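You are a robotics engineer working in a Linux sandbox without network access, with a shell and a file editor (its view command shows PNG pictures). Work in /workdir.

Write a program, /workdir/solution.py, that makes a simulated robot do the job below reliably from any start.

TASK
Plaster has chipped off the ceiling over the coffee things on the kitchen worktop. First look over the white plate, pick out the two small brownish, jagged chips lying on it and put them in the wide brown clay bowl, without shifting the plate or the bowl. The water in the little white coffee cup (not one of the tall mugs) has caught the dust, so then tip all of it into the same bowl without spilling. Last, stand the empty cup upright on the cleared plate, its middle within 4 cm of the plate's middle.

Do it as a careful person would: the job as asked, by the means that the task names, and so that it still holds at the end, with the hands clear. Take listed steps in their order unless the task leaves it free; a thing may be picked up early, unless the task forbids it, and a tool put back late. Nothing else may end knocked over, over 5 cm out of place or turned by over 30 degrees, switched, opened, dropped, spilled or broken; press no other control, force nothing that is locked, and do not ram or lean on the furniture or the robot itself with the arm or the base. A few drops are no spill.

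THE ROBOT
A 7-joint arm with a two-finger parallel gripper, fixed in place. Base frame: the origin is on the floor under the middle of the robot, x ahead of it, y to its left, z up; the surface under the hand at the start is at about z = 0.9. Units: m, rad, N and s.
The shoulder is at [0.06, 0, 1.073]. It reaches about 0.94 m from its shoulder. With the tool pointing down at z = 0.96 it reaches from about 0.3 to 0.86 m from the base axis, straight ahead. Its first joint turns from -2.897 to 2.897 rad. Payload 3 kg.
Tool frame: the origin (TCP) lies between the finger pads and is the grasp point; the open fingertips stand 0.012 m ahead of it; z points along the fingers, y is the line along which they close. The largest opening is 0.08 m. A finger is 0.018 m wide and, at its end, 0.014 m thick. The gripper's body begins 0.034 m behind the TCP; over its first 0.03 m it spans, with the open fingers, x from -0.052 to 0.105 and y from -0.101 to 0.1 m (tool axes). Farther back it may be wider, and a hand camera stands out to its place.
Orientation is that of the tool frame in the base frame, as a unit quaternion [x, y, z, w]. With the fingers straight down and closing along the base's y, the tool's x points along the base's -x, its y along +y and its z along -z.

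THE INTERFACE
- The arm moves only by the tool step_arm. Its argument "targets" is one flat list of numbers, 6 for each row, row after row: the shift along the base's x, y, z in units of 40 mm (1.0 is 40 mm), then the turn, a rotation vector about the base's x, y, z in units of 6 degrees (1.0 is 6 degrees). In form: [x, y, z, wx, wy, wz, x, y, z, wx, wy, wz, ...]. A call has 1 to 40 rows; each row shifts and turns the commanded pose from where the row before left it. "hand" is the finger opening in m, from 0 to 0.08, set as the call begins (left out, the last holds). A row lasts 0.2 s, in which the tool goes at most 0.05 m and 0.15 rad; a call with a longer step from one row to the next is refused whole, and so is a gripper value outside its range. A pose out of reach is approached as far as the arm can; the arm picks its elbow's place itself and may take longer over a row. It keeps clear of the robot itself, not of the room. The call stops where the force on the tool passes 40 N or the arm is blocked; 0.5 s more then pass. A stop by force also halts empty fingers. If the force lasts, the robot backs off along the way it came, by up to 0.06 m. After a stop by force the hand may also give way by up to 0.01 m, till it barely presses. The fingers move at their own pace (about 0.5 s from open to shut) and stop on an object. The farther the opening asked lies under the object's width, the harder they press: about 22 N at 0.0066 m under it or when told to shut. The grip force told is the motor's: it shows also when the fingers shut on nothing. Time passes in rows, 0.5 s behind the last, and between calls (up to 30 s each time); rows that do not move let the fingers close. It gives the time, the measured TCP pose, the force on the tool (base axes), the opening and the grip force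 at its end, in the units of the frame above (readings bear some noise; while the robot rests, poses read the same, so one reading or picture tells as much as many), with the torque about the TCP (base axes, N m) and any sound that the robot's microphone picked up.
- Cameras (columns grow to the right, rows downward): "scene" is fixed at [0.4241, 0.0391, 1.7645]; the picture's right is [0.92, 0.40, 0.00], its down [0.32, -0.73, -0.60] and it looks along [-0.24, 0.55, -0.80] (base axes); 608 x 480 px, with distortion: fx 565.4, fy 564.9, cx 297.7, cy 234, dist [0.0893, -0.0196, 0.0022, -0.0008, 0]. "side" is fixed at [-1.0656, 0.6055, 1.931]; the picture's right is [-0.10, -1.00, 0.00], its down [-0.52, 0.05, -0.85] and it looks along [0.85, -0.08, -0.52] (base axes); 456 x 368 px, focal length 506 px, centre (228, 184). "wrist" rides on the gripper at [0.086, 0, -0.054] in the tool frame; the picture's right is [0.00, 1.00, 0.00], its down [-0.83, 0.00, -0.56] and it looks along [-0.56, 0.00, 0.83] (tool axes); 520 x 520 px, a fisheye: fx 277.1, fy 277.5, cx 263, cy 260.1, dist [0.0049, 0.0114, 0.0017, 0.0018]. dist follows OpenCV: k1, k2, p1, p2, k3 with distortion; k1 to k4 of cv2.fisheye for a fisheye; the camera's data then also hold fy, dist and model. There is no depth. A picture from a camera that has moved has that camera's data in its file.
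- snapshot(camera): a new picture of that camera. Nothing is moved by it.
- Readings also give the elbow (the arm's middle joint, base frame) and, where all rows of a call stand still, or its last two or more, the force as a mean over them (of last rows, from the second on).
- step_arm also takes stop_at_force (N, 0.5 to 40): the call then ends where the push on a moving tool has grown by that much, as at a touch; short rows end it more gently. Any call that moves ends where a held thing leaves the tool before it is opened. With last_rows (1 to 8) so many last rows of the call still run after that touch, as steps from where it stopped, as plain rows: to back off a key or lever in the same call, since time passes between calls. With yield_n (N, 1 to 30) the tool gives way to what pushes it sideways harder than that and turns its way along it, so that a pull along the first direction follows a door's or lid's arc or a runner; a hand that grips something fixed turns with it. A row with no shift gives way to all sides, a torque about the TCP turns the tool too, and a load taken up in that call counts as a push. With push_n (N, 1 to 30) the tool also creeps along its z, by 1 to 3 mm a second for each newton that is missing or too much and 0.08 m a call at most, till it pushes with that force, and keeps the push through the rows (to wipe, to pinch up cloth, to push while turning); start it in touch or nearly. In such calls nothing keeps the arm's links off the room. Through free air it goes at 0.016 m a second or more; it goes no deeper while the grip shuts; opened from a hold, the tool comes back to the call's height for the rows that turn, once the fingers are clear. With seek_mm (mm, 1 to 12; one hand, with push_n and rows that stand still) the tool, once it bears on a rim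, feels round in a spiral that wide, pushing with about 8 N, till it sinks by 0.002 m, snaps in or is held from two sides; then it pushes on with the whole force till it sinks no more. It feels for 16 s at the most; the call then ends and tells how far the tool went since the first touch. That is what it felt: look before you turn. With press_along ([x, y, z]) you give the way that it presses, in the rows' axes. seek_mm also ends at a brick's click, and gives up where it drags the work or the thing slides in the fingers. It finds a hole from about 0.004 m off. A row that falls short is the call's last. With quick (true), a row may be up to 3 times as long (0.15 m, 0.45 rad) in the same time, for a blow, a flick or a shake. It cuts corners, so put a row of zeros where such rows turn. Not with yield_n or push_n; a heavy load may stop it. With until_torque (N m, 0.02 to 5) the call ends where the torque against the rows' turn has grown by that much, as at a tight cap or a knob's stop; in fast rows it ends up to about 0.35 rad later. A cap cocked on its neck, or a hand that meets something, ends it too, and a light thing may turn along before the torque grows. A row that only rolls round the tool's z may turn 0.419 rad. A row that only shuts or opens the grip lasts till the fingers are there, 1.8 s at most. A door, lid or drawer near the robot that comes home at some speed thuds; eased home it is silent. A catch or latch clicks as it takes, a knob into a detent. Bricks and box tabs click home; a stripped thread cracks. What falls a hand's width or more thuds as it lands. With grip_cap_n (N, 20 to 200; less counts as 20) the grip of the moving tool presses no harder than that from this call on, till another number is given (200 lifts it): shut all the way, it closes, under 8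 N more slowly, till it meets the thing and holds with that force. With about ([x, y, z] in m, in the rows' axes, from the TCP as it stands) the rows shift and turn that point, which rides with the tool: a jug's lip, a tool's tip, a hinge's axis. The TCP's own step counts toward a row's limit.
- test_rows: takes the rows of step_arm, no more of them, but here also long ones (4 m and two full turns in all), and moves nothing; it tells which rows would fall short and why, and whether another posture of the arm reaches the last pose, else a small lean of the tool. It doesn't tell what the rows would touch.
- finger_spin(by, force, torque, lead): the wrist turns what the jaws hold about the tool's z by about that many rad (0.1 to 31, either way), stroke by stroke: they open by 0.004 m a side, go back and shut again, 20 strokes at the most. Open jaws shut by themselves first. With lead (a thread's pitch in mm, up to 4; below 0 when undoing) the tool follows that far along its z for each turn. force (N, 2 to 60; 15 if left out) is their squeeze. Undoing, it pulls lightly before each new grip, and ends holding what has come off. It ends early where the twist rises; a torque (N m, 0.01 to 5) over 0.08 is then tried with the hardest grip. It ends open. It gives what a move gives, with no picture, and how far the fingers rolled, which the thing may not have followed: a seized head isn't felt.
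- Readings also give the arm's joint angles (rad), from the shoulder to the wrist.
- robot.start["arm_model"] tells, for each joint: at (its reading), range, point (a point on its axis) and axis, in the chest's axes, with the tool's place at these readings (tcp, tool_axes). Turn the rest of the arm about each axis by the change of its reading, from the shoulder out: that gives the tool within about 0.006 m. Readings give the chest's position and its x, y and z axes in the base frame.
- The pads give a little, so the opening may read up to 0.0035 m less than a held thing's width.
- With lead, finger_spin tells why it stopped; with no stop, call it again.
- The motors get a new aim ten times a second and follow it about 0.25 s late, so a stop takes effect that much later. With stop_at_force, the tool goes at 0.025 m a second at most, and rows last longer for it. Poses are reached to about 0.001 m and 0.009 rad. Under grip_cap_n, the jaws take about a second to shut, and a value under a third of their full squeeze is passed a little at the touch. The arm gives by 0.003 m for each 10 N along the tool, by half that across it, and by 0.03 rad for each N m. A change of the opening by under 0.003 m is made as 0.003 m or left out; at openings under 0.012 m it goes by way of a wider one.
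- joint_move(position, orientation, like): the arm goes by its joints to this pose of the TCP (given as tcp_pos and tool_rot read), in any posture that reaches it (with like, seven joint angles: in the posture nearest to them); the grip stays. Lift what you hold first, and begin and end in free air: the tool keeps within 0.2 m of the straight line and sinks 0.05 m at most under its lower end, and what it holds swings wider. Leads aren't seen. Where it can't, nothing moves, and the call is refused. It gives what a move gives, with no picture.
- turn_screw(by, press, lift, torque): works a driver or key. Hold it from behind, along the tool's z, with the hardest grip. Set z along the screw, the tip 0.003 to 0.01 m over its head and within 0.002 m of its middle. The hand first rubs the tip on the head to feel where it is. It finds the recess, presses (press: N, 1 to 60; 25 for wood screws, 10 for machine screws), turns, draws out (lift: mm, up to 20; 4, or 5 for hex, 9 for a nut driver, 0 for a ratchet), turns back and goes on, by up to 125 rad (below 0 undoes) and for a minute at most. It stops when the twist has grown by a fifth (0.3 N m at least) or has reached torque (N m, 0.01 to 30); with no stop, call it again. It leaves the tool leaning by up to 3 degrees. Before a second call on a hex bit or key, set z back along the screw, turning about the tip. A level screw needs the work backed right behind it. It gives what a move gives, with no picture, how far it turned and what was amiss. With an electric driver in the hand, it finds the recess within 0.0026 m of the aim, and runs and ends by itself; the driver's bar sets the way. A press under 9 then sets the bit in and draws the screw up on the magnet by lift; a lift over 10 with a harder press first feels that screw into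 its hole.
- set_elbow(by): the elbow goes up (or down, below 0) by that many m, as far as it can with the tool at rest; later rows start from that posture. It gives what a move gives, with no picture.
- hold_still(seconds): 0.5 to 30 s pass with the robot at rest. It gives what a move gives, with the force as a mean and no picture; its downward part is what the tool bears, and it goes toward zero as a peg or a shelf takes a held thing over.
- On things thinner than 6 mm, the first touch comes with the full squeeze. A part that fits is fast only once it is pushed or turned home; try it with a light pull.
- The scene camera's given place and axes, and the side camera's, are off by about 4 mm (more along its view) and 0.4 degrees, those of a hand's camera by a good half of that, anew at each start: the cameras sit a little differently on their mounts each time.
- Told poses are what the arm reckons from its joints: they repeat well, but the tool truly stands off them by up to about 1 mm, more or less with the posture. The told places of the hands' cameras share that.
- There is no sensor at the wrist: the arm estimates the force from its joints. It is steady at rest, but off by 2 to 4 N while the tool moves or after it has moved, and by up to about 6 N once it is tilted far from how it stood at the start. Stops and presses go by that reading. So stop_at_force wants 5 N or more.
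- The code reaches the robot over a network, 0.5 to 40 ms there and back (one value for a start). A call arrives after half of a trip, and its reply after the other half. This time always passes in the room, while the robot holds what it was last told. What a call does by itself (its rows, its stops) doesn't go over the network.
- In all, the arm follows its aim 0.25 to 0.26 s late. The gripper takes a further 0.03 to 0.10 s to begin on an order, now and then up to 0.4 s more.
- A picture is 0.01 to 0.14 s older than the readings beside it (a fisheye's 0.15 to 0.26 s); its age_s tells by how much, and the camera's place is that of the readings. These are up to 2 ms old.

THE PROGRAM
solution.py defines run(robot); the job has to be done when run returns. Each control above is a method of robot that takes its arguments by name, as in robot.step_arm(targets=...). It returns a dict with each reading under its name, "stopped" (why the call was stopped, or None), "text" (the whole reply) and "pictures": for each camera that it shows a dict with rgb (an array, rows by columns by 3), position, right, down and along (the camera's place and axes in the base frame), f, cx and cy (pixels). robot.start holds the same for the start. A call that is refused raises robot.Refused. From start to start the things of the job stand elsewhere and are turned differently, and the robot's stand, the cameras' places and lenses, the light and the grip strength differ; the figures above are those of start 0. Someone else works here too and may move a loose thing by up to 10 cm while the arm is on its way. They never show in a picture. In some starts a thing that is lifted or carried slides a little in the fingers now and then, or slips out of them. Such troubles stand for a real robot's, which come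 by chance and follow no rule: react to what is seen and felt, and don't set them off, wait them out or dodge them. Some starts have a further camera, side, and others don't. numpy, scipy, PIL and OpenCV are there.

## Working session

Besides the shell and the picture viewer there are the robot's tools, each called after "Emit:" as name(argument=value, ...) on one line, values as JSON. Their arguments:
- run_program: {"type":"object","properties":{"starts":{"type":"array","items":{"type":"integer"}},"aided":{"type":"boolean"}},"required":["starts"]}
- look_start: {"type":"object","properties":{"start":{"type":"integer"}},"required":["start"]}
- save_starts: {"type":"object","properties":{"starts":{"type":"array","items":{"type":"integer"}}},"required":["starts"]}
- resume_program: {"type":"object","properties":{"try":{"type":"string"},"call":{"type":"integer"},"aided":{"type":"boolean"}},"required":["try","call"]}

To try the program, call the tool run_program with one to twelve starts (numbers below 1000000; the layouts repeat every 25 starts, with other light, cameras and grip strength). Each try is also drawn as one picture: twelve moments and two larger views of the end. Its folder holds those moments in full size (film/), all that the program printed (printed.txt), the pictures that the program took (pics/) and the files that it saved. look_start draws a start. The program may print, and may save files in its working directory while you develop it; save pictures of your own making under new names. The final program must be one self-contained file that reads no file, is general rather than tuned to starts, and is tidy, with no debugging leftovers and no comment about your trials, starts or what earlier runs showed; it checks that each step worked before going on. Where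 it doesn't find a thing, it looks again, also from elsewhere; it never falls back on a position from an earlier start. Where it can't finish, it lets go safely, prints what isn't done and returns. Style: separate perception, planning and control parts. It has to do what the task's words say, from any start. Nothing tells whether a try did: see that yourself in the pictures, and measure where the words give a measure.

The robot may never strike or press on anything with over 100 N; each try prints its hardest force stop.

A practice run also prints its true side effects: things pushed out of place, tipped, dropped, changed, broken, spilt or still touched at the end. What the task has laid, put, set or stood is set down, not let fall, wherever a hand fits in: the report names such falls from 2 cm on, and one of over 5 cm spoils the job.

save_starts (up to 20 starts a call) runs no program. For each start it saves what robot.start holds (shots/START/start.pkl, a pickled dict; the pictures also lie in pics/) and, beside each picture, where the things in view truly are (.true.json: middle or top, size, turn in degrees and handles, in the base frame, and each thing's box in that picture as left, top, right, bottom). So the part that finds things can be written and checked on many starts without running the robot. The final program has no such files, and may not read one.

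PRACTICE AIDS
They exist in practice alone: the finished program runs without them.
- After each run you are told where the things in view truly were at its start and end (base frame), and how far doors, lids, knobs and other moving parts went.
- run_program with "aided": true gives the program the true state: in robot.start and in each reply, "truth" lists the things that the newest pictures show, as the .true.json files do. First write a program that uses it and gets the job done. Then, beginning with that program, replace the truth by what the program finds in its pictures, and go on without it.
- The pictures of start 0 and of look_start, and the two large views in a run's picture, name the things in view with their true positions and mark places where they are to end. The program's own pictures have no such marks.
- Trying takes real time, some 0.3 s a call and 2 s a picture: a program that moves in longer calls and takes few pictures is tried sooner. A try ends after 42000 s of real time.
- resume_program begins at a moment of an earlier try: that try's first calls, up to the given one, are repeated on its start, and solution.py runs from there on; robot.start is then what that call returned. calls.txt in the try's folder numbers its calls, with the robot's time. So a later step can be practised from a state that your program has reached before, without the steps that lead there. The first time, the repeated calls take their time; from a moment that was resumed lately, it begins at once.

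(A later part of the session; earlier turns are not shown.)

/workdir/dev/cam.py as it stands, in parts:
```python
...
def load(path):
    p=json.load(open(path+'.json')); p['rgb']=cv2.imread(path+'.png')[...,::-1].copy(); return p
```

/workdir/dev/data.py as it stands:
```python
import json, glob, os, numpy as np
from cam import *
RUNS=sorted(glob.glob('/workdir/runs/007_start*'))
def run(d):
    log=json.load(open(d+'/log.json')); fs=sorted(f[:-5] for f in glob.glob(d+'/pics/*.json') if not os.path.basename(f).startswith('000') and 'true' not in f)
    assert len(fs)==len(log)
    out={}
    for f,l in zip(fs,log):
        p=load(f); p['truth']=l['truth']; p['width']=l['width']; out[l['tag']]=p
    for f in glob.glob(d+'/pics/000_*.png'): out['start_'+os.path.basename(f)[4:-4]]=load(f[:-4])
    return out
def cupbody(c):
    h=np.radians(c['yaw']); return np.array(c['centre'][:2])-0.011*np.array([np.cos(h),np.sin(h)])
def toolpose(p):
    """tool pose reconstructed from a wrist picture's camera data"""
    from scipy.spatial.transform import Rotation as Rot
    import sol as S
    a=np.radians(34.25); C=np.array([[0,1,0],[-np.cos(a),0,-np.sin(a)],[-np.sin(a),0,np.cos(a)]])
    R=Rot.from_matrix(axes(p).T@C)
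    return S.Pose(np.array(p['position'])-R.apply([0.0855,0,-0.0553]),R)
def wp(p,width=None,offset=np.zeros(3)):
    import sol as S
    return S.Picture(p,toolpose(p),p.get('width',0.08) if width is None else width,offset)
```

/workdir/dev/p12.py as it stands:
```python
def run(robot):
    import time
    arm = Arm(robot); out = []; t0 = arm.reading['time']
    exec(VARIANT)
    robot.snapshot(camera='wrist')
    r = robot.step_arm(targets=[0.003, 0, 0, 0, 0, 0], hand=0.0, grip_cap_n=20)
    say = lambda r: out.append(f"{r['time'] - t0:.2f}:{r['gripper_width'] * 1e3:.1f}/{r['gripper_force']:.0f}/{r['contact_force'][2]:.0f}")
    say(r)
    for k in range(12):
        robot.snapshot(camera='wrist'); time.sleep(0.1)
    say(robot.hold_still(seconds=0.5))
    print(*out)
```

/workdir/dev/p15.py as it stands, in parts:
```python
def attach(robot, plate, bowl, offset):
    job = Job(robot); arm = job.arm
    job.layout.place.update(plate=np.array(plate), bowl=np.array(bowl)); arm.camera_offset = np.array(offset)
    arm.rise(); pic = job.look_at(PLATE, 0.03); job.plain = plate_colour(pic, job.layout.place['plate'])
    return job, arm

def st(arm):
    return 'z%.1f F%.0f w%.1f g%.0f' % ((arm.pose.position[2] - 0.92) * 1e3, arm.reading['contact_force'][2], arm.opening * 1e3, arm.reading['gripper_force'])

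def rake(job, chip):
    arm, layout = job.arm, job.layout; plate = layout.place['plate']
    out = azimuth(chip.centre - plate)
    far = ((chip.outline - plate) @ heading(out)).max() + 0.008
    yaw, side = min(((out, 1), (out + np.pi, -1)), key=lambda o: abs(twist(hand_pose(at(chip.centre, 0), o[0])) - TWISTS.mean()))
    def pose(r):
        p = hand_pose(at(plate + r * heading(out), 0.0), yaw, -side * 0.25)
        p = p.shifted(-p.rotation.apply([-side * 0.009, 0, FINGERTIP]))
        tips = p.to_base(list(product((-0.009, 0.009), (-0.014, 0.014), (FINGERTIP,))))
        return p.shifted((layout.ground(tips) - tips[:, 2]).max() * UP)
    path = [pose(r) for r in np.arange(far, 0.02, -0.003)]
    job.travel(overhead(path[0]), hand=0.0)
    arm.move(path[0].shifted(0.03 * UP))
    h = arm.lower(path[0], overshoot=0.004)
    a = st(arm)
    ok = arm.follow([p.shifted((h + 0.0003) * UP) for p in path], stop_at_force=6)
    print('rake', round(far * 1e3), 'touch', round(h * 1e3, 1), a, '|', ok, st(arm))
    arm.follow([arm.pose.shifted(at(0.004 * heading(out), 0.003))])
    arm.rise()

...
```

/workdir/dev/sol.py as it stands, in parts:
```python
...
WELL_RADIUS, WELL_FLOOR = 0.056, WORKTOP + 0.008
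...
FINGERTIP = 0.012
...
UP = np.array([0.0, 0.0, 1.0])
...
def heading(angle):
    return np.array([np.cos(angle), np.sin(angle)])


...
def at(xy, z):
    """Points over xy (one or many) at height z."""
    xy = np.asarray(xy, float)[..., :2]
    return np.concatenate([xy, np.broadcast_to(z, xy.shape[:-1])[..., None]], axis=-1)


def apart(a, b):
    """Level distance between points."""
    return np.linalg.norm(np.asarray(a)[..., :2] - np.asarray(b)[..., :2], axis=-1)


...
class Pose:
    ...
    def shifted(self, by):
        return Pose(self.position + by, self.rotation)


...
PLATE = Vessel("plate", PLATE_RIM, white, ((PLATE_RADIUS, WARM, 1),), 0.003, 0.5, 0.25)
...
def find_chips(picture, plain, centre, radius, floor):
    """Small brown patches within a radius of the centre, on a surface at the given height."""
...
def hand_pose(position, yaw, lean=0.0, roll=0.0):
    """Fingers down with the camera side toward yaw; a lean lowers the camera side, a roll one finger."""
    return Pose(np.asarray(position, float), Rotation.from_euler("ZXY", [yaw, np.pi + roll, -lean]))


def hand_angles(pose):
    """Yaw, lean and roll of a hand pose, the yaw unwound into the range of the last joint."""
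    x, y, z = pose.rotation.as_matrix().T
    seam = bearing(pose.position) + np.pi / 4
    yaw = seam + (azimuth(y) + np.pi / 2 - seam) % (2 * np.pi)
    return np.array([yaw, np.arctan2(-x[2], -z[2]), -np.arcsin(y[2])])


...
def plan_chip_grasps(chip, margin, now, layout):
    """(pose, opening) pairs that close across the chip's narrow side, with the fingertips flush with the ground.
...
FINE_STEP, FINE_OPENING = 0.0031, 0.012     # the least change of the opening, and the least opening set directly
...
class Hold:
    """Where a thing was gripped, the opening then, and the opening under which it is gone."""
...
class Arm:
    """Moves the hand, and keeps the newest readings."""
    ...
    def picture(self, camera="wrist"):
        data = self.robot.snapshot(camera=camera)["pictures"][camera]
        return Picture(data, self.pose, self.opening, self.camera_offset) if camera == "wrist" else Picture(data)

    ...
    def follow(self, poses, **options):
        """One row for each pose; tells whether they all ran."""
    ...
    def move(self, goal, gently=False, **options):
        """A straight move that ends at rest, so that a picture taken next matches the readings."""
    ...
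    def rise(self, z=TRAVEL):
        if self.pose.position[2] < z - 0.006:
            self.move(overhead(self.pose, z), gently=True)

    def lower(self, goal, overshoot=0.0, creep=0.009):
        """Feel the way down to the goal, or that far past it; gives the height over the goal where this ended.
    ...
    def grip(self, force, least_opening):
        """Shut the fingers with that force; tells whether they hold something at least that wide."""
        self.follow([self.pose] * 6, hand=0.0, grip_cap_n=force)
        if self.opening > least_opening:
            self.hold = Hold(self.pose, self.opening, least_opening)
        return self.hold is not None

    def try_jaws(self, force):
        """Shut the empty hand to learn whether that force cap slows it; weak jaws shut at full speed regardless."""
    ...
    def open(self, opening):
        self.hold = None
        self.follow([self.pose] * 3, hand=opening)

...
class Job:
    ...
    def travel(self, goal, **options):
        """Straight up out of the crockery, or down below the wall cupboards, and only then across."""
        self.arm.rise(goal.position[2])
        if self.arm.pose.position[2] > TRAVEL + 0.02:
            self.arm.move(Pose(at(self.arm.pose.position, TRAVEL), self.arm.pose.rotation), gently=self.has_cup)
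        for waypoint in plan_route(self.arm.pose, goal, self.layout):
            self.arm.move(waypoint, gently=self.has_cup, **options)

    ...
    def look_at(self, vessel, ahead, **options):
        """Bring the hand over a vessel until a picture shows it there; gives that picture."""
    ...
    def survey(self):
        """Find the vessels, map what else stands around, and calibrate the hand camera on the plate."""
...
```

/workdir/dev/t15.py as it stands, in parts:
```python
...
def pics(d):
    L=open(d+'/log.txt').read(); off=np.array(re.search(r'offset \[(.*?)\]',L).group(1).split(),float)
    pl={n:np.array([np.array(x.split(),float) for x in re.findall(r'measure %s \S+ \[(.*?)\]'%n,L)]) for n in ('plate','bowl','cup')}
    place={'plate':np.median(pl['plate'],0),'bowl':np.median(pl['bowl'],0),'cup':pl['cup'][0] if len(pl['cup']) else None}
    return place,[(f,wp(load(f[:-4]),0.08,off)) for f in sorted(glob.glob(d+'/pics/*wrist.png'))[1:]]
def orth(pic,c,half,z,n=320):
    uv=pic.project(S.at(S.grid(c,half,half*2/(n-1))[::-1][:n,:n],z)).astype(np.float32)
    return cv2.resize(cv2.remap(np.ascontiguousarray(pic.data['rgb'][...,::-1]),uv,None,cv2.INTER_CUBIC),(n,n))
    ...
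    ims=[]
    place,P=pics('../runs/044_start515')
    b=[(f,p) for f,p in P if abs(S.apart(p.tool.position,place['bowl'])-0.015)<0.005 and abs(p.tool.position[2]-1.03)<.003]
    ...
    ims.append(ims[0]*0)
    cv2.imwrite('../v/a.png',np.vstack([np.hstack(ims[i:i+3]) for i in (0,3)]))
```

```bash
cd /workdir
sed 's/ q \[.*\] el \[[^]]*\]//' runs/059_start611/log.txt | cut -c1-210 | sed -n 1,46p
```

```text
  rows 3 [0.2309, 0.6023, 1.0298] err [ 0.8 -0.  -0.2] F [-1.8, 1.6, 0.8] w 0.0 14.7 
measure plate 0.86 [0.2574 0.5888] 0.0949 1.0
  rows 3 [0.2301, 0.603, 1.03] err [-1.  -0.1  0. ] F [-0.7, 0.9, 0.6] w 0.0 15.3 
measure plate 0.86 [0.2574 0.5885] 0.095 1.0
  rows 20 [0.2302, 0.5248, 1.0305] err [0.5 0.3 0.5] F [-0.1, 2.6, 2.1] w 0.0 15.1 
  rows 5 [0.2299, 0.524, 0.9543] err [ 0.2 -0.5  0.3] F [0.2, 1.6, 1.0] w 0.0 15.0 
  rows 18 [0.2293, 0.5252, 0.9251] err [-0.4  0.7  5.1] F [0.1, 2.1, 1.3] w 0.0 15.0 stopped in row 17: the force on the tool changed by as much as was asked; the commanded pose now lies on the row's line, as f
  rows 15 [0.2313, 0.5264, 0.9245] err [-15.1 -36.7   1.3] F [1.0, 1.3, 1.9] w 0.0 15.3 stopped in row 4: the force on the tool changed by as much as was asked; the commanded pose now lies on the row's line, as
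  rows 1 [0.2294, 0.523, 0.9274] err [-0.3  0.3 -0.1] F [0.1, 2.2, 1.0] w 0.0 14.5 
  rows 9 [0.2296, 0.5227, 1.0303] err [ 0.2 -0.3  0.3] F [0.5, 1.5, 0.9] w 0.0 15.1 
  rows 6 [0.2691, 0.6163, 1.0298] err [-0.3  0.3 -0.2] F [-0.1, 1.0, 1.1] w 0.0 15.3 
measure plate 0.87 [0.2568 0.5878] 0.0951 1.0
  rows 6 [0.2286, 0.5244, 1.0297] err [ 0.4  0.1 -0.3] F [1.0, 2.4, 0.6] w 0.0 15.0 
  rows 5 [0.2279, 0.5239, 0.9541] err [-0.3 -0.4  0.1] F [2.1, 2.4, 1.1] w 0.0 15.1 
  rows 18 [0.2283, 0.5246, 0.9249] err [0.1 0.3 4.9] F [-0.4, 0.1, 0.4] w 0.0 14.4 stopped in row 17: the force on the tool changed by as much as was asked; the commanded pose now lies on the row's line, as far
  rows 15 [0.2288, 0.5278, 0.9242] err [-16.6 -34.8   1.2] F [-1.1, 0.5, 1.2] w 0.0 14.7 stopped in row 4: the force on the tool changed by as much as was asked; the commanded pose now lies on the row's line, a
  rows 1 [0.2281, 0.524, 0.9265] err [ 0.9 -0.2 -0.7] F [-0.5, 1.1, 1.3] w 0.0 15.3 
  rows 10 [0.2277, 0.5241, 1.0309] err [-0.4  0.1  0.9] F [-0.8, 1.6, 0.8] w 0.0 14.6 
  rows 17 [0.237, 0.5445, 1.0299] err [-0.5 -0.1 -0.1] F [1.8, 1.0, 1.6] w 0.0241 0.0 
  rows 5 [0.2382, 0.5451, 0.962] err [ 0.7  0.5 -0.2] F [0.3, 2.2, 1.0] w 0.0241 0.1 
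  rows 20 [0.2369, 0.5443, 0.9238] err [-0.6 -0.3  5.6] F [0.7, 1.1, 1.9] w 0.0241 0.4 stopped in row 18: the force on the tool changed by as much as was asked; the commanded pose now lies on the row's line, as
  rows 6 [0.2372, 0.5449, 0.9268] err [0.3 0.6 3. ] F [0.2, 1.2, 8.6] w 0.0 16.4 
  rows 2 [0.2372, 0.5442, 0.9353] err [ 0.  -0.7 -3.5] F [0.2, 1.8, 1.3] w 0.0 16.4 
  rows 3 [0.2371, 0.5442, 0.9353] err [-0.1  0.   0. ] F [0.2, 1.6, 1.2] w 0.03 0.0 
  rows 9 [0.2374, 0.5441, 1.0306] err [ 0.3 -0.1  0.6] F [-0.5, 1.5, 1.7] w 0.03 0.0 
  rows 5 [0.2353, 0.6088, 1.0298] err [ 0.3  0.3 -0.2] F [-0.7, 0.8, 1.4] w 0.03 0.3 
measure plate 0.86 [0.2574 0.5882] 0.095 1.0
  rows 16 [0.2351, 0.5196, 1.0295] err [-0.2 -0.4 -0.5] F [0.0, 1.9, 1.4] w 0.0 0.0 
  rows 5 [0.2352, 0.5197, 0.9543] err [-0.1 -0.3 -0.2] F [0.2, 2.3, 1.7] w 0.0 0.1 
  rows 18 [0.2353, 0.5203, 0.9256] err [-0.   0.3  5.1] F [-0.6, 1.3, 4.3] w 0.0 0.1 stopped in row 15: the force on the tool changed by as much as was asked; the commanded pose now lies on the row's line, as f
  rows 16 [0.2492, 0.5635, 0.9228] err [ 0.   0.7 -0.5] F [0.4, 1.5, -0.2] w 0.0 0.1 
  rows 1 [0.2478, 0.5602, 0.9258] err [-0.2  0.5  0. ] F [0.5, 1.0, 1.7] w 0.0 0.2 
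  rows 10 [0.2476, 0.5594, 1.0304] err [-0.2 -0.8  0.4] F [-1.1, 0.8, 0.5] w 0.0 0.1 
  rows 5 [0.2671, 0.6169, 1.0303] err [0.2 0.3 0.3] F [-0.7, 1.1, 0.6] w 0.0 0.1 
measure plate 0.87 [0.2571 0.588 ] 0.0951 1.0
  rows 20 [0.2512, 0.5771, 1.0301] err [ 0.3 -0.4  0.1] F [1.2, 0.2, 0.3] w 0.0241 0.1 
  rows 5 [0.2515, 0.5772, 0.9598] err [ 0.6 -0.3 -0.2] F [-1.7, 1.3, 1.1] w 0.0241 0.0 
  rows 20 [0.2512, 0.5777, 0.9202] err [0.3 0.2 4.2] F [0.2, 1.5, 2.0] w 0.0241 0.1 stopped in row 19: the force on the tool changed by as much as was asked; the commanded pose now lies on the row's line, as fa
  rows 6 [0.2512, 0.5776, 0.9203] err [ 0.  -0.1  0.1] F [0.3, 1.6, 1.8] w 0.0146 17.8 
  rows 4 [0.25, 0.5773, 0.9351] err [-0.9 -0.2  0.1] F [2.5, 1.8, 1.6] w 0.0146 18.2 
  rows 10 [0.25, 0.5773, 0.9351] err [0. 0. 0.] F [2.5, 1.8, 1.6] w 0.0146 17.7 
  rows 10 [0.251, 0.5783, 0.9211] err [ 0.1  0.8 -0.1] F [0.1, 1.2, 1.4] w 0.0146 18.2 
  rows 3 [0.251, 0.5783, 0.9211] err [0. 0. 0.] F [0.2, 1.2, 1.5] w 0.0297 0.1 
  rows 10 [0.2513, 0.578, 1.0296] err [ 0.3 -0.3 -0.4] F [0.2, 1.9, 0.4] w 0.0297 0.1 
  rows 4 [0.2294, 0.5997, 1.0301] err [-0.2 -0.3  0.1] F [-0.1, 2.0, 1.7] w 0.0297 0.1 
measure plate 0.86 [0.257  0.5881] 0.0948 1.0
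```

```bash
cd /workdir; grep -m1 -o "stopped in row.*" runs/059_start611/log.txt; grep -m1 "40" runs/059_start611/printed.txt; grep -h offset runs/057_start6{01,05,12,03}/log.txt; python3 - <<'E'
s=open('/workdir/dev/p15.py').read()
head=s[:s.index('def rake')]
open('/workdir/dev/p_att.py','w').write(head)
E
cat > dev/p16.py <<'E'

def series(robot, plate, bowl, offset, conds):
    job, arm = attach(robot, plate, bowl, offset); plate = job.layout.place['plate']
    home = plate + [0.0335, 0.019]
    for pre, shift in conds:
        job.travel(hand_pose(at(home + 0.03 * heading(np.pi + 0.3) * -1, 0.97), np.pi + 0.3), hand=0.03)
        chips = find_chips(arm.picture(), job.plain, home, 0.03, WELL_FLOOR)
        if not chips: print('gone'); return
        chip = chips[0]
        if len(chip.outline) and np.ptp(chip.outline, axis=0).max() < 0.014: print('broken?'); return
        grasp, opening = plan_chip_grasps(chip, 0.012, arm.pose, job.layout)[0]
        yaw = hand_angles(grasp)[0]
        grasp = hand_pose(at(grasp.position + at(shift * 0.001 * heading(yaw), 0), 0.92), yaw)
        arm.move(grasp.shifted(0.014 * UP), hand=opening)
        h = arm.lower(grasp, overshoot=0.004); out = [f'p{pre} s{shift}', np.round((chip.centre - plate) * 1e3).astype(int), round(np.degrees(yaw)), f't{h*1e3:.1f}']
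        if pre: arm.follow([arm.pose.shifted(-pre * 0.001 * UP)] * 2)
        ok = arm.grip(20, 0.001); out += ['|', st(arm)]
        if ok:
            try:
                back = hand_pose(at(home, 0.92 + h), np.radians(198))
                arm.move(grasp.shifted(0.02 * UP), gently=True); arm.move(back.shifted(0.02 * UP)); out += ['| w%.1f' % (arm.opening * 1e3)]
                edge = arm.opening < 0.009; side = back.rotation.apply([0, 1, 0])
                if edge: back = back.shifted(-0.004 * side)
                arm.lower(back.shifted(0.001 * UP), creep=0.008)
                arm.hold = None
                if edge: arm.follow([arm.pose.shifted(side * 0.003 * k + 0.002 * UP) for k in (1, 2, 3, 4)], hand=0.02)
            except Slipped:
                out += ['slipped']
        else:
            arm.follow([arm.pose.shifted(0.012 * UP)] * 2)
        arm.open(0.03); print(*out)

def run(robot):
    series(robot, [0.2118, 0.4804], [0.485, 0.503], [0.0001, -0.0018, 0.0016], [(1.5, 0), (0, 0), (1.5, 3)] * 4)
E
cat dev/sol.py dev/p_att.py dev/p16.py > solution.py
```

```text
stopped in row 17: the force on the tool changed by as much as was asked; the commanded pose now lies on the row's line, as far along as the tool got
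offset [-0.0012  0.0016  0.0029]
offset [-0.0023 -0.0014  0.0034]
offset [-0.0036  0.0001  0.002 ]
offset [-0.0004  0.0008 -0.0003]
```

Emit:
resume_program(try="057_start613", call=26, aided=true)

```text
start 613: the program ran to its end; ended at 90 s after 37 calls; force stops 0; side effects: none; picture: runs/060_start613/film.png
truly, at the start (base frame, m): plaster flake middle [0.179, 0.461, 0.91], turned 0.0 degrees; clay bowl middle [0.485, 0.503, 0.931], turned 161.0 degrees; plaster flake middle [0.24, 0.5, 0.91], turned 1.0 degrees; coffee cup middle [0.031, 0.585, 0.926], turned -155.0 degrees; side plate middle [0.21, 0.48, 0.908], turned 0.0 degrees; cream pot middle [0.025, 0.765, 0.933], turned 0.0 degrees; cleaning cloth middle [-0.14, 0.529, 0.905], its own corners [[-0.184, 0.475, 0.903], [-0.179, 0.473, 0.905], [-0.177, 0.474, 0.906], [-0.182, 0.477, 0.909]], 27% lying open; mug middle [0.175, 0.831, 0.947], turned 80.0 degrees; mug middle [0.069, 0.853, 0.947], turned 170.0 degrees
truly, at the end (base frame, m): plaster flake middle [0.179, 0.461, 0.91], turned -1.0 degrees; clay bowl middle [0.485, 0.503, 0.931], turned 161.0 degrees; plaster flake middle [0.244, 0.503, 0.91], turned 41.0 degrees; coffee cup middle [0.031, 0.585, 0.926], turned -155.0 degrees; side plate middle [0.209, 0.481, 0.908], turned 0.0 degrees; mug middle [0.346, 0.758, 0.947], turned 10.0 degrees; storage crock middle [0.455, 0.78, 0.985], turned 0.0 degrees; mug middle [0.175, 0.831, 0.947], turned 80.0 degrees; crock lid middle [0.455, 0.78, 1.086], turned 0.0 degrees; programme dial middle [0.04, 0.362, 0.763], turned to 0.0 degrees (shut 0.0, open 300.0); mug middle [0.275, 0.849, 0.947], turned -20.0 degrees; cream pot middle [0.025, 0.765, 0.933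], turned 0.0 degrees; oven timer dial middle [0.456, 0.23, 0.785], turned to -0.0 degrees (shut 0.0, open 270.0); mug middle [0.069, 0.853, 0.947], turned 170.0 degrees; cleaning cloth middle [-0.14, 0.529, 0.905], its own corners [[-0.184, 0.475, 0.903], [-0.179, 0.473, 0.905], [-0.177, 0.474, 0.906], [-0.182, 0.477, 0.909]], 27% lying open; spin speed dial middle [-0.06, 0.362, 0.755], turned to 60.0 degrees (shut 0.0, open 120.0)
truly, parts that move: programme dial turns from 0 (shut) to 300 (open) degrees: 0 at the start, 0 to 0 on the way, 0 at the end; oven timer dial turns from 0 (shut) to 270 (open) degrees: -0 at the start, -0 to -0 on the way, -0 at the end; spin speed dial turns from 0 (shut) to 120 (open) degrees: 60 at the start, 60 to 60 on the way, 60 at the end
p1.5 s0 [34 19] 195 t0.9 | z1.5 F6 w11.7 g17 slipped
p0 s0 [39 25] 189 t2.8 | z6.4 F-1 w0.0 g0
p1.5 s3 [39 13] 204 t0.2 | z1.4 F7 w12.2 g16 | w2.1
broken?
```

```bash
cd /workdir; sed 's/ q \[.*\] el \[[^]]*\]//' runs/060_start613/log.txt | cut -c1-140; cd dev; cat > t25.py <<'E'
import sys,glob,cv2,numpy as np
from t15 import *
d=sys.argv[1]; c=np.array(eval(sys.argv[2])); off=np.array(eval(sys.argv[3])); ims=[]
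for f in sorted(glob.glob('../runs/'+d+'/pics/*wrist.png'))[int(sys.argv[4]):]:
    p=wp(load(f[:-4]),0.08,off)
    if p.tool.position[2]<1.0:
        im=np.clip(orth(p,c,0.025,0.9115,240)*1.3,0,255).astype(np.uint8); cv2.putText(im,f[-13:-10],(5,15),0,.5,(255,0,0),1); ims.append(im)
while len(ims)%6: ims.append(ims[0]*0)
cv2.imwrite('../v/a.png',np.vstack([np.hstack(ims[i:i+6]) for i in range(0,len(ims),6)]))
E
python3 t25.py 060_start613 '[0.245,0.4994]' '[0.0001,-0.0018,0.0016]' 0
```

```text
  rows 3 [0.2416, 0.484, 1.0298] err [ 0.1 -0.3 -0.2] F [3.3, 0.0, 0.2] w 0.0801 0.1 
measure plate 0.87 [0.2113 0.4808] 0.0949 1.0
  rows 5 [0.2737, 0.5087, 0.9701] err [0.2 0.1 0.1] F [1.2, -2.0, 1.6] w 0.0325 0.0 
  rows 4 [0.2458, 0.4997, 0.9339] err [ 0.2  0.  -0.1] F [0.0, 1.7, 2.9] w 0.0226 0.1 
  rows 14 [0.2445, 0.5005, 0.9209] err [-1.1  0.8  4.9] F [0.4, 1.3, 0.2] w 0.0226 0.2 stopped in row 12: the force on the tool changed by a
  rows 2 [0.2447, 0.5, 0.9207] err [ 0.2 -0.5  1.3] F [1.4, 0.9, 2.9] w 0.0226 0.1 
  rows 6 [0.2451, 0.5002, 0.9215] err [0.4 0.2 0.8] F [-0.5, -0.6, 5.6] w 0.0117 16.7 
  rows 4 [0.2455, 0.4997, 0.9381] err [-0.1  0.  -1.9] F [2.1, -2.1, -2.6] w 0.0 22.8 stopped in row 3: the held thing left the tool; the co
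  rows 3 [0.2455, 0.4997, 0.9379] err [ 0.   0.  -0.2] F [2.2, -0.1, -1.3] w 0.0299 0.0 
  rows 5 [0.2454, 0.4989, 0.9702] err [-0.1 -0.8  0.2] F [1.3, -0.6, 0.0] w 0.0299 0.0 
  rows 3 [0.2737, 0.5093, 0.9702] err [0.2 0.7 0.2] F [0.5, 0.9, 0.9] w 0.0299 0.1 
  rows 4 [0.25, 0.5048, 0.9338] err [ 0.2 -0.4 -0.2] F [0.7, 0.9, -0.3] w 0.0229 0.1 
  rows 14 [0.2497, 0.505, 0.9233] err [-0.1 -0.2  7.3] F [2.1, -0.8, 2.3] w 0.0229 0.1 stopped in row 10: the force on the tool changed by a
  rows 2 [0.2495, 0.5059, 0.927] err [-0.2  0.9 -0.3] F [-1.1, -1.2, -1.4] w 0.0229 0.0 
  rows 13 [0.2493, 0.5044, 0.9228] err [-0.5 -0.8  6.8] F [2.1, 0.0, 0.8] w 0.0229 0.1 stopped in row 8: the force on the tool changed by as
  rows 6 [0.2494, 0.5055, 0.9264] err [0.1 1.1 3.6] F [3.1, 2.1, -0.8] w 0.0 0.0 stopped in row 1: the held thing left the tool; the command
  rows 2 [0.2495, 0.5055, 0.9389] err [0.1 0.  0.5] F [0.5, 0.6, -1.2] w 0.0 22.6 
  rows 3 [0.2494, 0.5055, 0.9389] err [-0.1  0.   0. ] F [0.5, 0.6, -1.2] w 0.0299 0.1 
  rows 5 [0.2494, 0.5058, 0.9704] err [0.  0.3 0.4] F [-0.1, -0.8, -0.6] w 0.0299 0.0 
  rows 4 [0.2742, 0.5086, 0.9698] err [ 0.7 -0.  -0.2] F [1.4, 0.9, 0.2] w 0.0299 0.0 
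  rows 4 [0.2474, 0.4925, 0.9342] err [-0.2  0.2  0.2] F [-0.3, 1.3, 2.3] w 0.0229 0.1 
  rows 15 [0.2474, 0.4926, 0.9202] err [-0.2  0.3  4.2] F [0.8, 0.9, 2.2] w 0.02 0.0 stopped in row 15: the force on the tool changed by as 
  rows 2 [0.2474, 0.4927, 0.9201] err [0.  0.1 1.4] F [0.8, 0.7, 4.3] w 0.02 0.3 
  rows 6 [0.2477, 0.4927, 0.9214] err [0.3 0.  1.3] F [1.9, 2.2, 6.6] w 0.0122 15.9 
  rows 4 [0.2476, 0.4913, 0.9369] err [ 0.  -1.  -3.1] F [-0.8, 0.4, -0.3] w 0.0021 17.0 stopped in row 3: the held thing left the tool; the
  rows 4 [0.2446, 0.4995, 0.9408] err [-0.2 -0.3  0.6] F [0.5, -0.8, -2.0] w 0.0021 16.5 
  rows 11 [0.2469, 0.4967, 0.9332] err [ 0.8  0.7 12. ] F [-1.2, 1.8, 1.7] w 0.0021 16.9 stopped in row 3: the force on the tool changed by 
  rows 2 [0.2463, 0.4963, 0.9376] err [-0.6 -0.4  0.4] F [2.0, 0.6, -0.1] w 0.0021 16.6 
  rows 18 [0.2458, 0.4966, 0.933] err [-0.3  0.6 11.8] F [-0.7, 0.3, 2.0] w 0.0021 16.9 stopped in row 8: the force on the tool changed by a
  rows 4 [0.2419, 0.5076, 0.9351] err [-0.2 -0.4  0.1] F [2.3, -0.5, -0.1] w 0.02 0.0 
  rows 3 [0.2429, 0.5079, 0.9351] err [1.  0.3 0. ] F [2.2, -0.4, -0.9] w 0.0299 0.1 
  rows 5 [0.2427, 0.5074, 0.9695] err [-0.2 -0.5 -0.5] F [0.4, -0.1, 0.7] w 0.0299 0.0 
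  rows 4 [0.2736, 0.5089, 0.9703] err [0.1 0.3 0.3] F [-0.2, -0.2, -1.6] w 0.0299 0.1 
```

View /workdir/v/a.png

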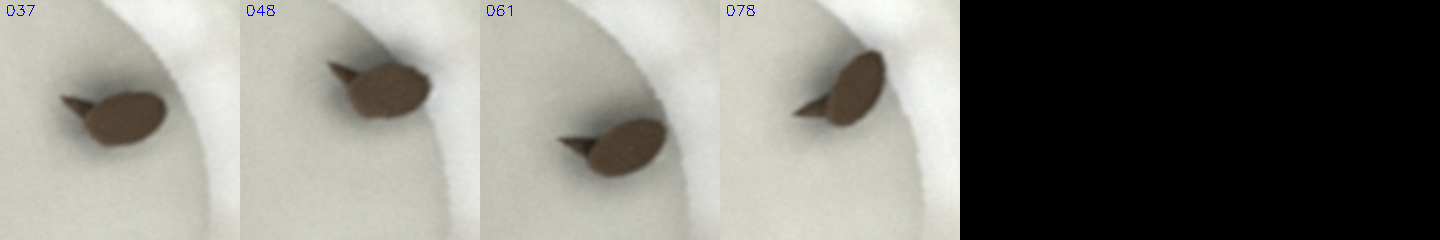

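```bash
cd /workdir
cat > dev/p16.py <<'E'

def series(robot, plate, bowl, offset, conds):
    job, arm = attach(robot, plate, bowl, offset); plate = job.layout.place['plate']
    home = plate + [0.0335, 0.019]
    for shift, turn, lean in conds:
        arm.move(hand_pose(at(arm.pose.position, max(arm.pose.position[2], 0.945)), hand_angles(arm.pose)[0]), hand=0.03)
        arm.move(hand_pose(at(home - 0.02 * heading(np.pi + 0.3), 0.97), np.pi + 0.3))
        chips = sorted(find_chips(arm.picture(), job.plain, home, 0.035, WELL_FLOOR), key=lambda c: apart(c.centre, home))
        if not chips: print('gone'); return
        chip = chips[0]
        yaws = np.radians(np.arange(125, 275, 3)); yaw = yaws[np.argmin([np.ptp(chip.outline @ heading(y + np.pi / 2)) for y in yaws])] + np.radians(turn)
        across = heading(yaw + np.pi / 2); spread = (chip.outline - chip.centre) @ across
        grasp = hand_pose(at(chip.centre + across * (spread.max() + spread.min()) / 2 + shift * 0.001 * heading(yaw), 0.908), yaw, np.radians(lean))
        grasp = grasp.shifted(-grasp.rotation.apply([0, 0, FINGERTIP]) + 0.009 * abs(np.sin(np.radians(lean))) * UP)
        arm.move(grasp.shifted(0.014 * UP), hand=0.026)
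        h = arm.lower(grasp, overshoot=0.004); out = [f's{shift} y{turn} l{lean}', np.round((chip.centre - plate) * 1e3).astype(int), round(np.degrees(yaw)), f't{h*1e3:.1f}']
        z = arm.pose.position[2]
        ok = arm.grip(20, 0.001); out += ['| up%.1f w%.1f g%.0f' % ((arm.pose.position[2] - z) * 1e3, arm.opening * 1e3, arm.reading['gripper_force'])]
        if ok:
            try:
                arm.move(grasp.shifted(0.02 * UP), gently=True)
                back = hand_pose(at(plate + [0.016, 0.009] + shift * 0.001 * heading(np.radians(198)), 0.92 + h), np.radians(198 + turn))
                arm.move(back.shifted(0.02 * UP)); arm.follow([arm.pose] * 10); out += ['| w%.1f' % (arm.opening * 1e3)]
                home = plate + [0.016, 0.009]
                edge = arm.opening < 0.009; side = back.rotation.apply([0, 1, 0])
                if edge: back = back.shifted(-0.004 * side)
                arm.follow([back.shifted(z * UP) for z in np.arange(0.019, 0.0005, -0.001)], stop_at_force=6)
                arm.hold = None
                if edge: arm.follow([arm.pose.shifted(side * 0.003 * k + 0.002 * UP) for k in (1, 2, 3, 4)], hand=0.02)
            except Slipped:
                out += ['slipped']
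        else:
            arm.follow([arm.pose.shifted(0.012 * UP)] * 2)
        arm.open(0.03); print(*out)

def run(robot):
    series(robot, [0.2118, 0.4804], [0.485, 0.503], [0.0001, -0.0018, 0.0016], [(s, y, 0) for _ in range(2) for y in (0, -15) for s in (7, 0, 10, 4)])
E
cat dev/sol.py dev/p_att.py dev/p16.py > solution.py
```

```text
(no output)
```

Emit:
resume_program(try="057_start613", call=26, aided=true)

```text
start 613: the program ran to its end; ended at 402 s after 192 calls; force stops 0; side effects: none; picture: runs/061_start613/film.png
truly, at the start (base frame, m): plaster flake middle [0.179, 0.461, 0.91], turned 0.0 degrees; clay bowl middle [0.485, 0.503, 0.931], turned 161.0 degrees; plaster flake middle [0.24, 0.5, 0.91], turned 1.0 degrees; coffee cup middle [0.031, 0.585, 0.926], turned -155.0 degrees; side plate middle [0.21, 0.48, 0.908], turned 0.0 degrees; cream pot middle [0.025, 0.765, 0.933], turned 0.0 degrees; cleaning cloth middle [-0.14, 0.529, 0.905], its own corners [[-0.184, 0.475, 0.903], [-0.179, 0.473, 0.905], [-0.177, 0.474, 0.906], [-0.182, 0.477, 0.909]], 27% lying open; mug middle [0.175, 0.831, 0.947], turned 80.0 degrees; mug middle [0.069, 0.853, 0.947], turned 170.0 degrees
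truly, at the end (base frame, m): plaster flake middle [0.175, 0.469, 0.91], turned 1.0 degrees; clay bowl middle [0.485, 0.503, 0.931], turned 161.0 degrees; plaster flake middle [0.223, 0.492, 0.91], turned 36.0 degrees; coffee cup middle [0.031, 0.585, 0.926], turned -155.0 degrees; side plate middle [0.201, 0.494, 0.908], turned 4.0 degrees; programme dial middle [0.04, 0.362, 0.763], turned to 0.0 degrees (shut 0.0, open 300.0); mug middle [0.346, 0.758, 0.947], turned 10.0 degrees; mug middle [0.175, 0.831, 0.947], turned 80.0 degrees; cream pot middle [0.025, 0.765, 0.933], turned 0.0 degrees; spin speed dial middle [-0.06, 0.362, 0.755], turned to 60.0 degrees (shut 0.0, open 120.0); mug middle [0.275, 0.849, 0.947], turned -20.0 degrees; cleaning cloth middle [-0.14, 0.529, 0.905], its own corners [[-0.184, 0.475, 0.903], [-0.179, 0.473, 0.905], [-0.177, 0.474, 0.906], [-0.182, 0.477, 0.909]], 27% lying open; storage crock middle [0.455, 0.78, 0.985], turned 0.0 degrees; mug middle [0.069, 0.853, 0.947], turned 170.0 degrees; oven timer dial middle [0.456, 0.23, 0.785], turned to -0.0 degrees (shut 0.0, open 270.0); crock lid middle [0.455, 0.78, 1.086], turned 0.0 degrees
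truly, parts that move: programme dial turns from 0 (shut) to 300 (open) degrees: 0 at the start, 0 to 0 on the way, 0 at the end; oven timer dial turns from 0 (shut) to 270 (open) degrees: -0 at the start, -0 to -0 on the way, -0 at the end; spin speed dial turns from 0 (shut) to 120 (open) degrees: 60 at the start, 60 to 60 on the way, 60 at the end
s7 y0 l0 [34 19] 191 t0.4 | up2.6 w10.9 g17 | w4.9
s0 y0 l0 [13 15] 239 t0.3 | up1.3 w11.4 g18 | w4.4
s10 y0 l0 [17 14] 236 t0.2 | up0.1 w10.9 g17 | w10.9
s4 y0 l0 [20 10] 221 t0.2 | up1.6 w11.2 g17 | w4.7
s7 y-15 l0 [13 15] 227 t0.1 | up4.8 w9.9 g16 | w4.7
s0 y-15 l0 [14  6] 191 t0.1 | up1.6 w11.7 g16 | w2.1
s10 y-15 l0 [16 17] 206 t0.7 | up3.1 w10.4 g16 | w3.4
s4 y-15 l0 [17  8] 206 t0.2 | up4.6 w9.9 g16 | w4.4
s7 y0 l0 [17 14] 224 t0.2 | up1.6 w11.7 g17 | w2.3
s0 y0 l0 [15 13] 230 t0.1 | up1.9 w4.9 g18 | w4.9
s10 y0 l0 [15 15] 242 t0.1 | up1.5 w11.7 g16 | w2.1
s4 y0 l0 [16 13] 233 t0.2 | up1.3 w11.7 g18 | w4.7
s7 y-15 l0 [ 7 13] 224 t0.4 | up3.0 w10.7 g17 | w4.7
s0 y-15 l0 [13  4] 206 t0.3 | up1.5 w4.7 g18 | w4.7
s10 y-15 l0 [14 15] 209 t0.1 | up0.3 w12.5 g16 | w12.2
s4 y-15 l0 [16  7] 194 t0.1 | up4.0 w10.4 g16 | w4.2
```

```bash
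cd /workdir
python3 - <<'E'
s=open('/workdir/dev/p16.py').read()
s=s.replace("""        ok = arm.grip(20, 0.001); out += ['| up%.1f w%.1f g%.0f' % ((arm.pose.position[2] - z) * 1e3, arm.opening * 1e3, arm.reading['gripper_force'])]
""","""        t0 = arm.reading['time']
        for k in range(4):
            arm.follow([arm.pose], **(dict(hand=0.0, grip_cap_n=20) if k == 0 else {}))
            out += ['|%.1fs u%.1f w%.1f g%.0f%s' % (arm.reading['time'] - t0, (arm.pose.position[2] - z) * 1e3, arm.opening * 1e3, arm.reading['gripper_force'], '!' if 'passed' in (arm.reading['stopped'] or '') else '')]
            if arm.opening < 0.008: break
        ok = arm.opening > 0.001
        if ok: arm.hold = Hold(arm.pose, arm.opening, 0.001)
""").replace("hand=0.026","hand=0.022").replace("[f's{shift} y{turn} l{lean}', np.round((chip.centre - plate) * 1e3).astype(int), ","[")
s=s[:s.index('def run')]+'''def run(robot):
    arm = Arm(robot); arm.rise()
    table = {1: ([0.1595, 0.5795], [-0.0012, 0.0016, 0.0029]), 2: ([0.21, 0.53], [-0.0023, -0.0014, 0.0034])}
    series(robot, PL, [0.485, 0.503], OFF, [(0, 0, 0)] * 8)
'''
open('/workdir/dev/p17.py','w').write(s)
E
for s in 601 603 612 605; do grep -m1 offset runs/057_start$s/log.txt; grep "measure plate" runs/057_start$s/log.txt | sed -n 4p; grep -n -m6 "" /dev/null; awk '$4=="snapshot"{n++; if(n>=12&&n<=14) printf "%s ",$1}' runs/057_start$s/calls.txt; echo; done
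```

```text
offset [-0.0012  0.0016  0.0029]
measure plate 0.86 [0.1589 0.58  ] 0.095 1.0
24 26 29 
offset [-0.0004  0.0008 -0.0003]
measure plate 0.86 [0.2596 0.5318] 0.0951 1.0
24 26 29 
offset [-0.0036  0.0001  0.002 ]
measure plate 0.86 [0.2103 0.531 ] 0.095 1.0
24 26 29 
offset [-0.0023 -0.0014  0.0034]
measure plate 0.85 [0.2609 0.5299] 0.095 1.0
19 21 26 
```

```bash
cd /workdir; python3 - <<'E'
s=open('/workdir/dev/p17.py').read()
s=s.replace("""def series(robot, plate, bowl, offset, conds):
    job, arm = attach(robot, plate, bowl, offset); plate = job.layout.place['plate']""","""def series(robot, conds):
    job = Job(robot); arm = job.arm; job.survey(); job.look_at(PLATE, 0.03); plate = job.layout.place['plate']""")
s=s[:s.index('def run')]+'''def run(robot):
    series(robot, [(0, 0, 0)] * 7)
'''
open('/workdir/dev/p17.py','w').write(s)
E
cat dev/sol.py dev/p17.py > solution.py
```

```text
(no output)
```

Emit:
run_program(starts=[601,603,612], aided=true)

```text
start 601: the program ran to its end; ended at 178 s after 117 calls; force stops 0; side effects: none; picture: runs/062_start601/film.png
truly, at the start (base frame, m): plaster flake middle [0.129, 0.561, 0.91], turned 0.0 degrees; clay bowl middle [0.423, 0.573, 0.931], turned 13.0 degrees; plaster flake middle [0.19, 0.6, 0.91], turned 1.0 degrees; coffee cup middle [-0.014, 0.519, 0.926], turned 162.0 degrees; side plate middle [0.16, 0.58, 0.908], turned 0.0 degrees
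truly, at the end (base frame, m): plaster flake middle [0.129, 0.564, 0.91], turned -1.0 degrees; clay bowl middle [0.423, 0.573, 0.931], turned 13.0 degrees; plaster flake middle [0.173, 0.589, 0.911], turned 11.0 degrees; coffee cup middle [-0.014, 0.519, 0.926], turned 162.0 degrees; side plate middle [0.159, 0.585, 0.908], turned 1.0 degrees; mug middle [0.296, 0.858, 0.947], turned 10.0 degrees; mug middle [0.125, 0.931, 0.947], turned 80.0 degrees; mug middle [0.225, 0.949, 0.947], turned -20.0 degrees; cleaning cloth middle [-0.19, 0.629, 0.905], its own corners [[-0.234, 0.575, 0.903], [-0.229, 0.573, 0.905], [-0.227, 0.574, 0.906], [-0.232, 0.577, 0.909]], 27% lying open; oven timer dial middle [0.406, 0.33, 0.785], turned to -0.0 degrees (shut 0.0, open 270.0); storage crock middle [0.405, 0.88, 0.985], turned 0.0 degrees; crock lid middle [0.405, 0.88, 1.086], turned 0.0 degrees
truly, parts that move: oven timer dial turns from 0 (shut) to 270 (open) degrees: -0 at the start, -0 to -0 on the way, -0 at the end
197 t0.1 |1.1s u0.3 w4.7 g24 | w4.7
170 t-0.2 |0.9s u0.1 w13.3 g20 |1.7s u0.2 w13.3 g20 |2.4s u0.2 w13.3 g20 |3.1s u0.2 w13.3 g20 | w13.3 slipped
197 t-0.2 |0.9s u0.0 w13.6 g20 |1.6s u0.0 w13.6 g20 |2.3s u0.0 w13.6 g20 |3.0s u0.0 w13.6 g20 | w13.6
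182 t-0.1 |0.9s u0.0 w13.6 g20 |1.6s u0.1 w13.6 g20 |2.3s u0.1 w13.6 g20 |3.0s u0.1 w13.6 g20 | w13.6
185 t-0.1 |0.9s u0.2 w13.3 g16 |1.6s u0.2 w13.3 g16 |2.3s u0.2 w13.3 g15 |3.0s u0.2 w13.3 g16 | w13.3
185 t-0.2 |1.1s u0.1 w13.6 g20 |1.8s u0.1 w13.6 g20 |2.5s u0.1 w13.6 g20 |3.2s u0.1 w13.6 g20 | w13.6
191 t-0.4 |0.9s u0.0 w13.6 g20 |1.6s u0.1 w13.6 g20 |2.3s u0.1 w13.6 g20 |3.0s u0.1 w13.6 g20 | w13.6

start 603: the program ran to its end; ended at 196 s after 110 calls; force stops 0; side effects: none; picture: runs/062_start603/film.png
truly, at the start (base frame, m): plaster flake middle [0.229, 0.511, 0.91], turned 0.0 degrees; clay bowl middle [0.541, 0.539, 0.931], turned -7.0 degrees; plaster flake middle [0.29, 0.55, 0.91], turned 1.0 degrees; coffee cup middle [0.073, 0.694, 0.926], turned -49.0 degrees; side plate middle [0.26, 0.53, 0.908], turned 0.0 degrees
truly, at the end (base frame, m): plaster flake middle [0.229, 0.513, 0.91], turned -1.0 degrees; clay bowl middle [0.541, 0.539, 0.931], turned -7.0 degrees; plaster flake middle [0.272, 0.538, 0.91], turned 26.0 degrees; coffee cup middle [0.073, 0.694, 0.926], turned -49.0 degrees; side plate middle [0.26, 0.532, 0.908], turned 0.0 degrees; mug middle [0.396, 0.808, 0.947], turned 10.0 degrees; mug middle [0.225, 0.881, 0.947], turned 80.0 degrees; cream pot middle [0.075, 0.815, 0.933], turned 0.0 degrees; mug middle [0.325, 0.899, 0.947], turned -20.0 degrees; cleaning cloth middle [-0.09, 0.579, 0.905], its own corners [[-0.134, 0.525, 0.903], [-0.129, 0.523, 0.905], [-0.127, 0.524, 0.906], [-0.132, 0.527, 0.909]], 27% lying open; storage crock middle [0.505, 0.83, 0.985], turned 0.0 degrees; oven timer dial middle [0.506, 0.28, 0.785], turned to -0.0 degrees (shut 0.0, open 270.0); mug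 middle [0.119, 0.903, 0.947], turned 170.0 degrees; crock lid middle [0.505, 0.83, 1.086], turned 0.0 degrees
truly, parts that move: oven timer dial turns from 0 (shut) to 270 (open) degrees: -0 at the start, -0 to -0 on the way, -0 at the end
194 t0.3 |1.1s u3.1 w10.3 g17 |1.8s u0.6 w4.6 g34 | w4.6
242 t-0.5 |1.6s u0.3 w4.8 g21 | w4.8
221 t-0.5 |1.1s u2.5 w11.0 g15 |1.8s u1.5 w4.0 g31 | w4.6
236 t-0.4 |1.6s u0.0 w4.4 g26 | w4.4
233 t-0.5 |1.4s u0.0 w4.6 g18 | w4.6
269 t-0.3 |1.1s u3.3 w10.6 g18 |2.0s u-0.2 w3.5 g35 | w3.5
233 t-0.5 |1.1s u0.1 w13.2 g20 |1.8s u0.0 w13.2 g21 |2.5s u0.1 w13.2 g20 |3.3s u0.1 w13.2 g21 | w13.2

start 612: the program ran to its end; ended at 190 s after 117 calls; force stops 0; side effects: none; picture: runs/062_start612/film.png
truly, at the start (base frame, m): plaster flake middle [0.179, 0.511, 0.91], turned 0.0 degrees; clay bowl middle [0.458, 0.619, 0.931], turned -104.0 degrees; plaster flake middle [0.24, 0.55, 0.91], turned 1.0 degrees; coffee cup middle [0.025, 0.545, 0.926], turned -49.0 degrees; side plate middle [0.21, 0.53, 0.908], turned 0.0 degrees
truly, at the end (base frame, m): plaster flake middle [0.177, 0.512, 0.91], turned 1.0 degrees; clay bowl middle [0.458, 0.619, 0.931], turned -104.0 degrees; plaster flake middle [0.218, 0.542, 0.91], turned 43.0 degrees; coffee cup middle [0.025, 0.545, 0.926], turned -49.0 degrees; side plate middle [0.206, 0.531, 0.908], turned 2.0 degrees; mug middle [0.346, 0.808, 0.947], turned 10.0 degrees; mug middle [0.175, 0.881, 0.947], turned 80.0 degrees; cream pot middle [0.025, 0.815, 0.933], turned 0.0 degrees; mug middle [0.275, 0.899, 0.947], turned -20.0 degrees; storage crock middle [0.455, 0.83, 0.985], turned 0.0 degrees; cleaning cloth middle [-0.14, 0.579, 0.905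], its own corners [[-0.184, 0.525, 0.903], [-0.179, 0.523, 0.905], [-0.177, 0.524, 0.906], [-0.182, 0.527, 0.909]], 27% lying open; mug middle [0.069, 0.903, 0.947], turned 170.0 degrees; oven timer dial middle [0.456, 0.28, 0.785], turned to -0.0 degrees (shut 0.0, open 270.0); crock lid middle [0.455, 0.83, 1.086], turned 0.0 degrees
truly, parts that move: oven timer dial turns from 0 (shut) to 270 (open) degrees: -0 at the start, -0 to -0 on the way, -0 at the end
197 t0.9 |1.1s u3.6 w9.2 g16 |1.9s u5.1 w6.9 g21 | w4.0
227 t0.3 |1.6s u1.5 w11.6 g17 |2.4s u1.8 w11.6 g19 |3.1s u1.8 w11.6 g19 |3.8s u1.8 w11.6 g19 | w2.3
233 t0.2 |1.3s u3.3 w10.6 g17 |2.0s u3.6 w9.9 g18 |2.7s u3.6 w9.9 g18 |3.5s u3.6 w9.9 g18 | w4.3
239 t0.4 |1.1s u0.0 w12.9 g17 |1.9s u0.0 w12.9 g18 |2.6s u0.0 w12.9 g17 |3.4s u0.0 w12.9 g18 | w12.9
218 t0.2 |1.3s u1.8 w11.6 g16 |2.1s u1.8 w11.6 g16 |2.8s u1.8 w11.6 g16 |3.5s u1.8 w11.6 g17 | w2.3
227 t0.3 |1.1s u4.3 w9.9 g13 |1.8s u0.0 w1.0 g33
266 t0.2 |1.1s u3.1 w10.6 g17 |2.0s u5.1 w3.3 g38 | w3.6
```

```bash
cd /workdir
python3 - <<'E'
s=open('/workdir/dev/p17.py').read()
a=s.index("        for k in range(4):"); b=s.index("        ok = arm.opening > 0.001")
s=s[:a]+"""        if arm.quick_jaws:
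            for opening in np.linspace(arm.opening, FINE_OPENING, max(int((arm.opening - FINE_OPENING) / FINE_STEP), 1) + 1)[1:]:
                if arm.reading["gripper_force"] < 4:
                    arm.follow([arm.pose] * 2, hand=float(opening))
        t0 = arm.reading['time']
        arm.follow([arm.pose.shifted(z * UP) for z in (0, 0.006, 0.013, 0.02, 0.02)], hand=0.0, grip_cap_n=20)
        out += ['|%.1fs u%.1f w%.1f g%.0f%s' % (arm.reading['time'] - t0, (arm.pose.position[2] - z) * 1e3, arm.opening * 1e3, arm.reading['gripper_force'], '!' if 'passed' in (arm.reading['stopped'] or '') else 'L' if arm.reading['stopped'] else '')]
"""+s[b:]
s=s.replace("job.survey();","job.survey(); arm.try_jaws(20);").replace("* 7","* 10")
open('/workdir/dev/p18.py','w').write(s)
E
cat dev/sol.py dev/p18.py > solution.py
```

```text
(no output)
```

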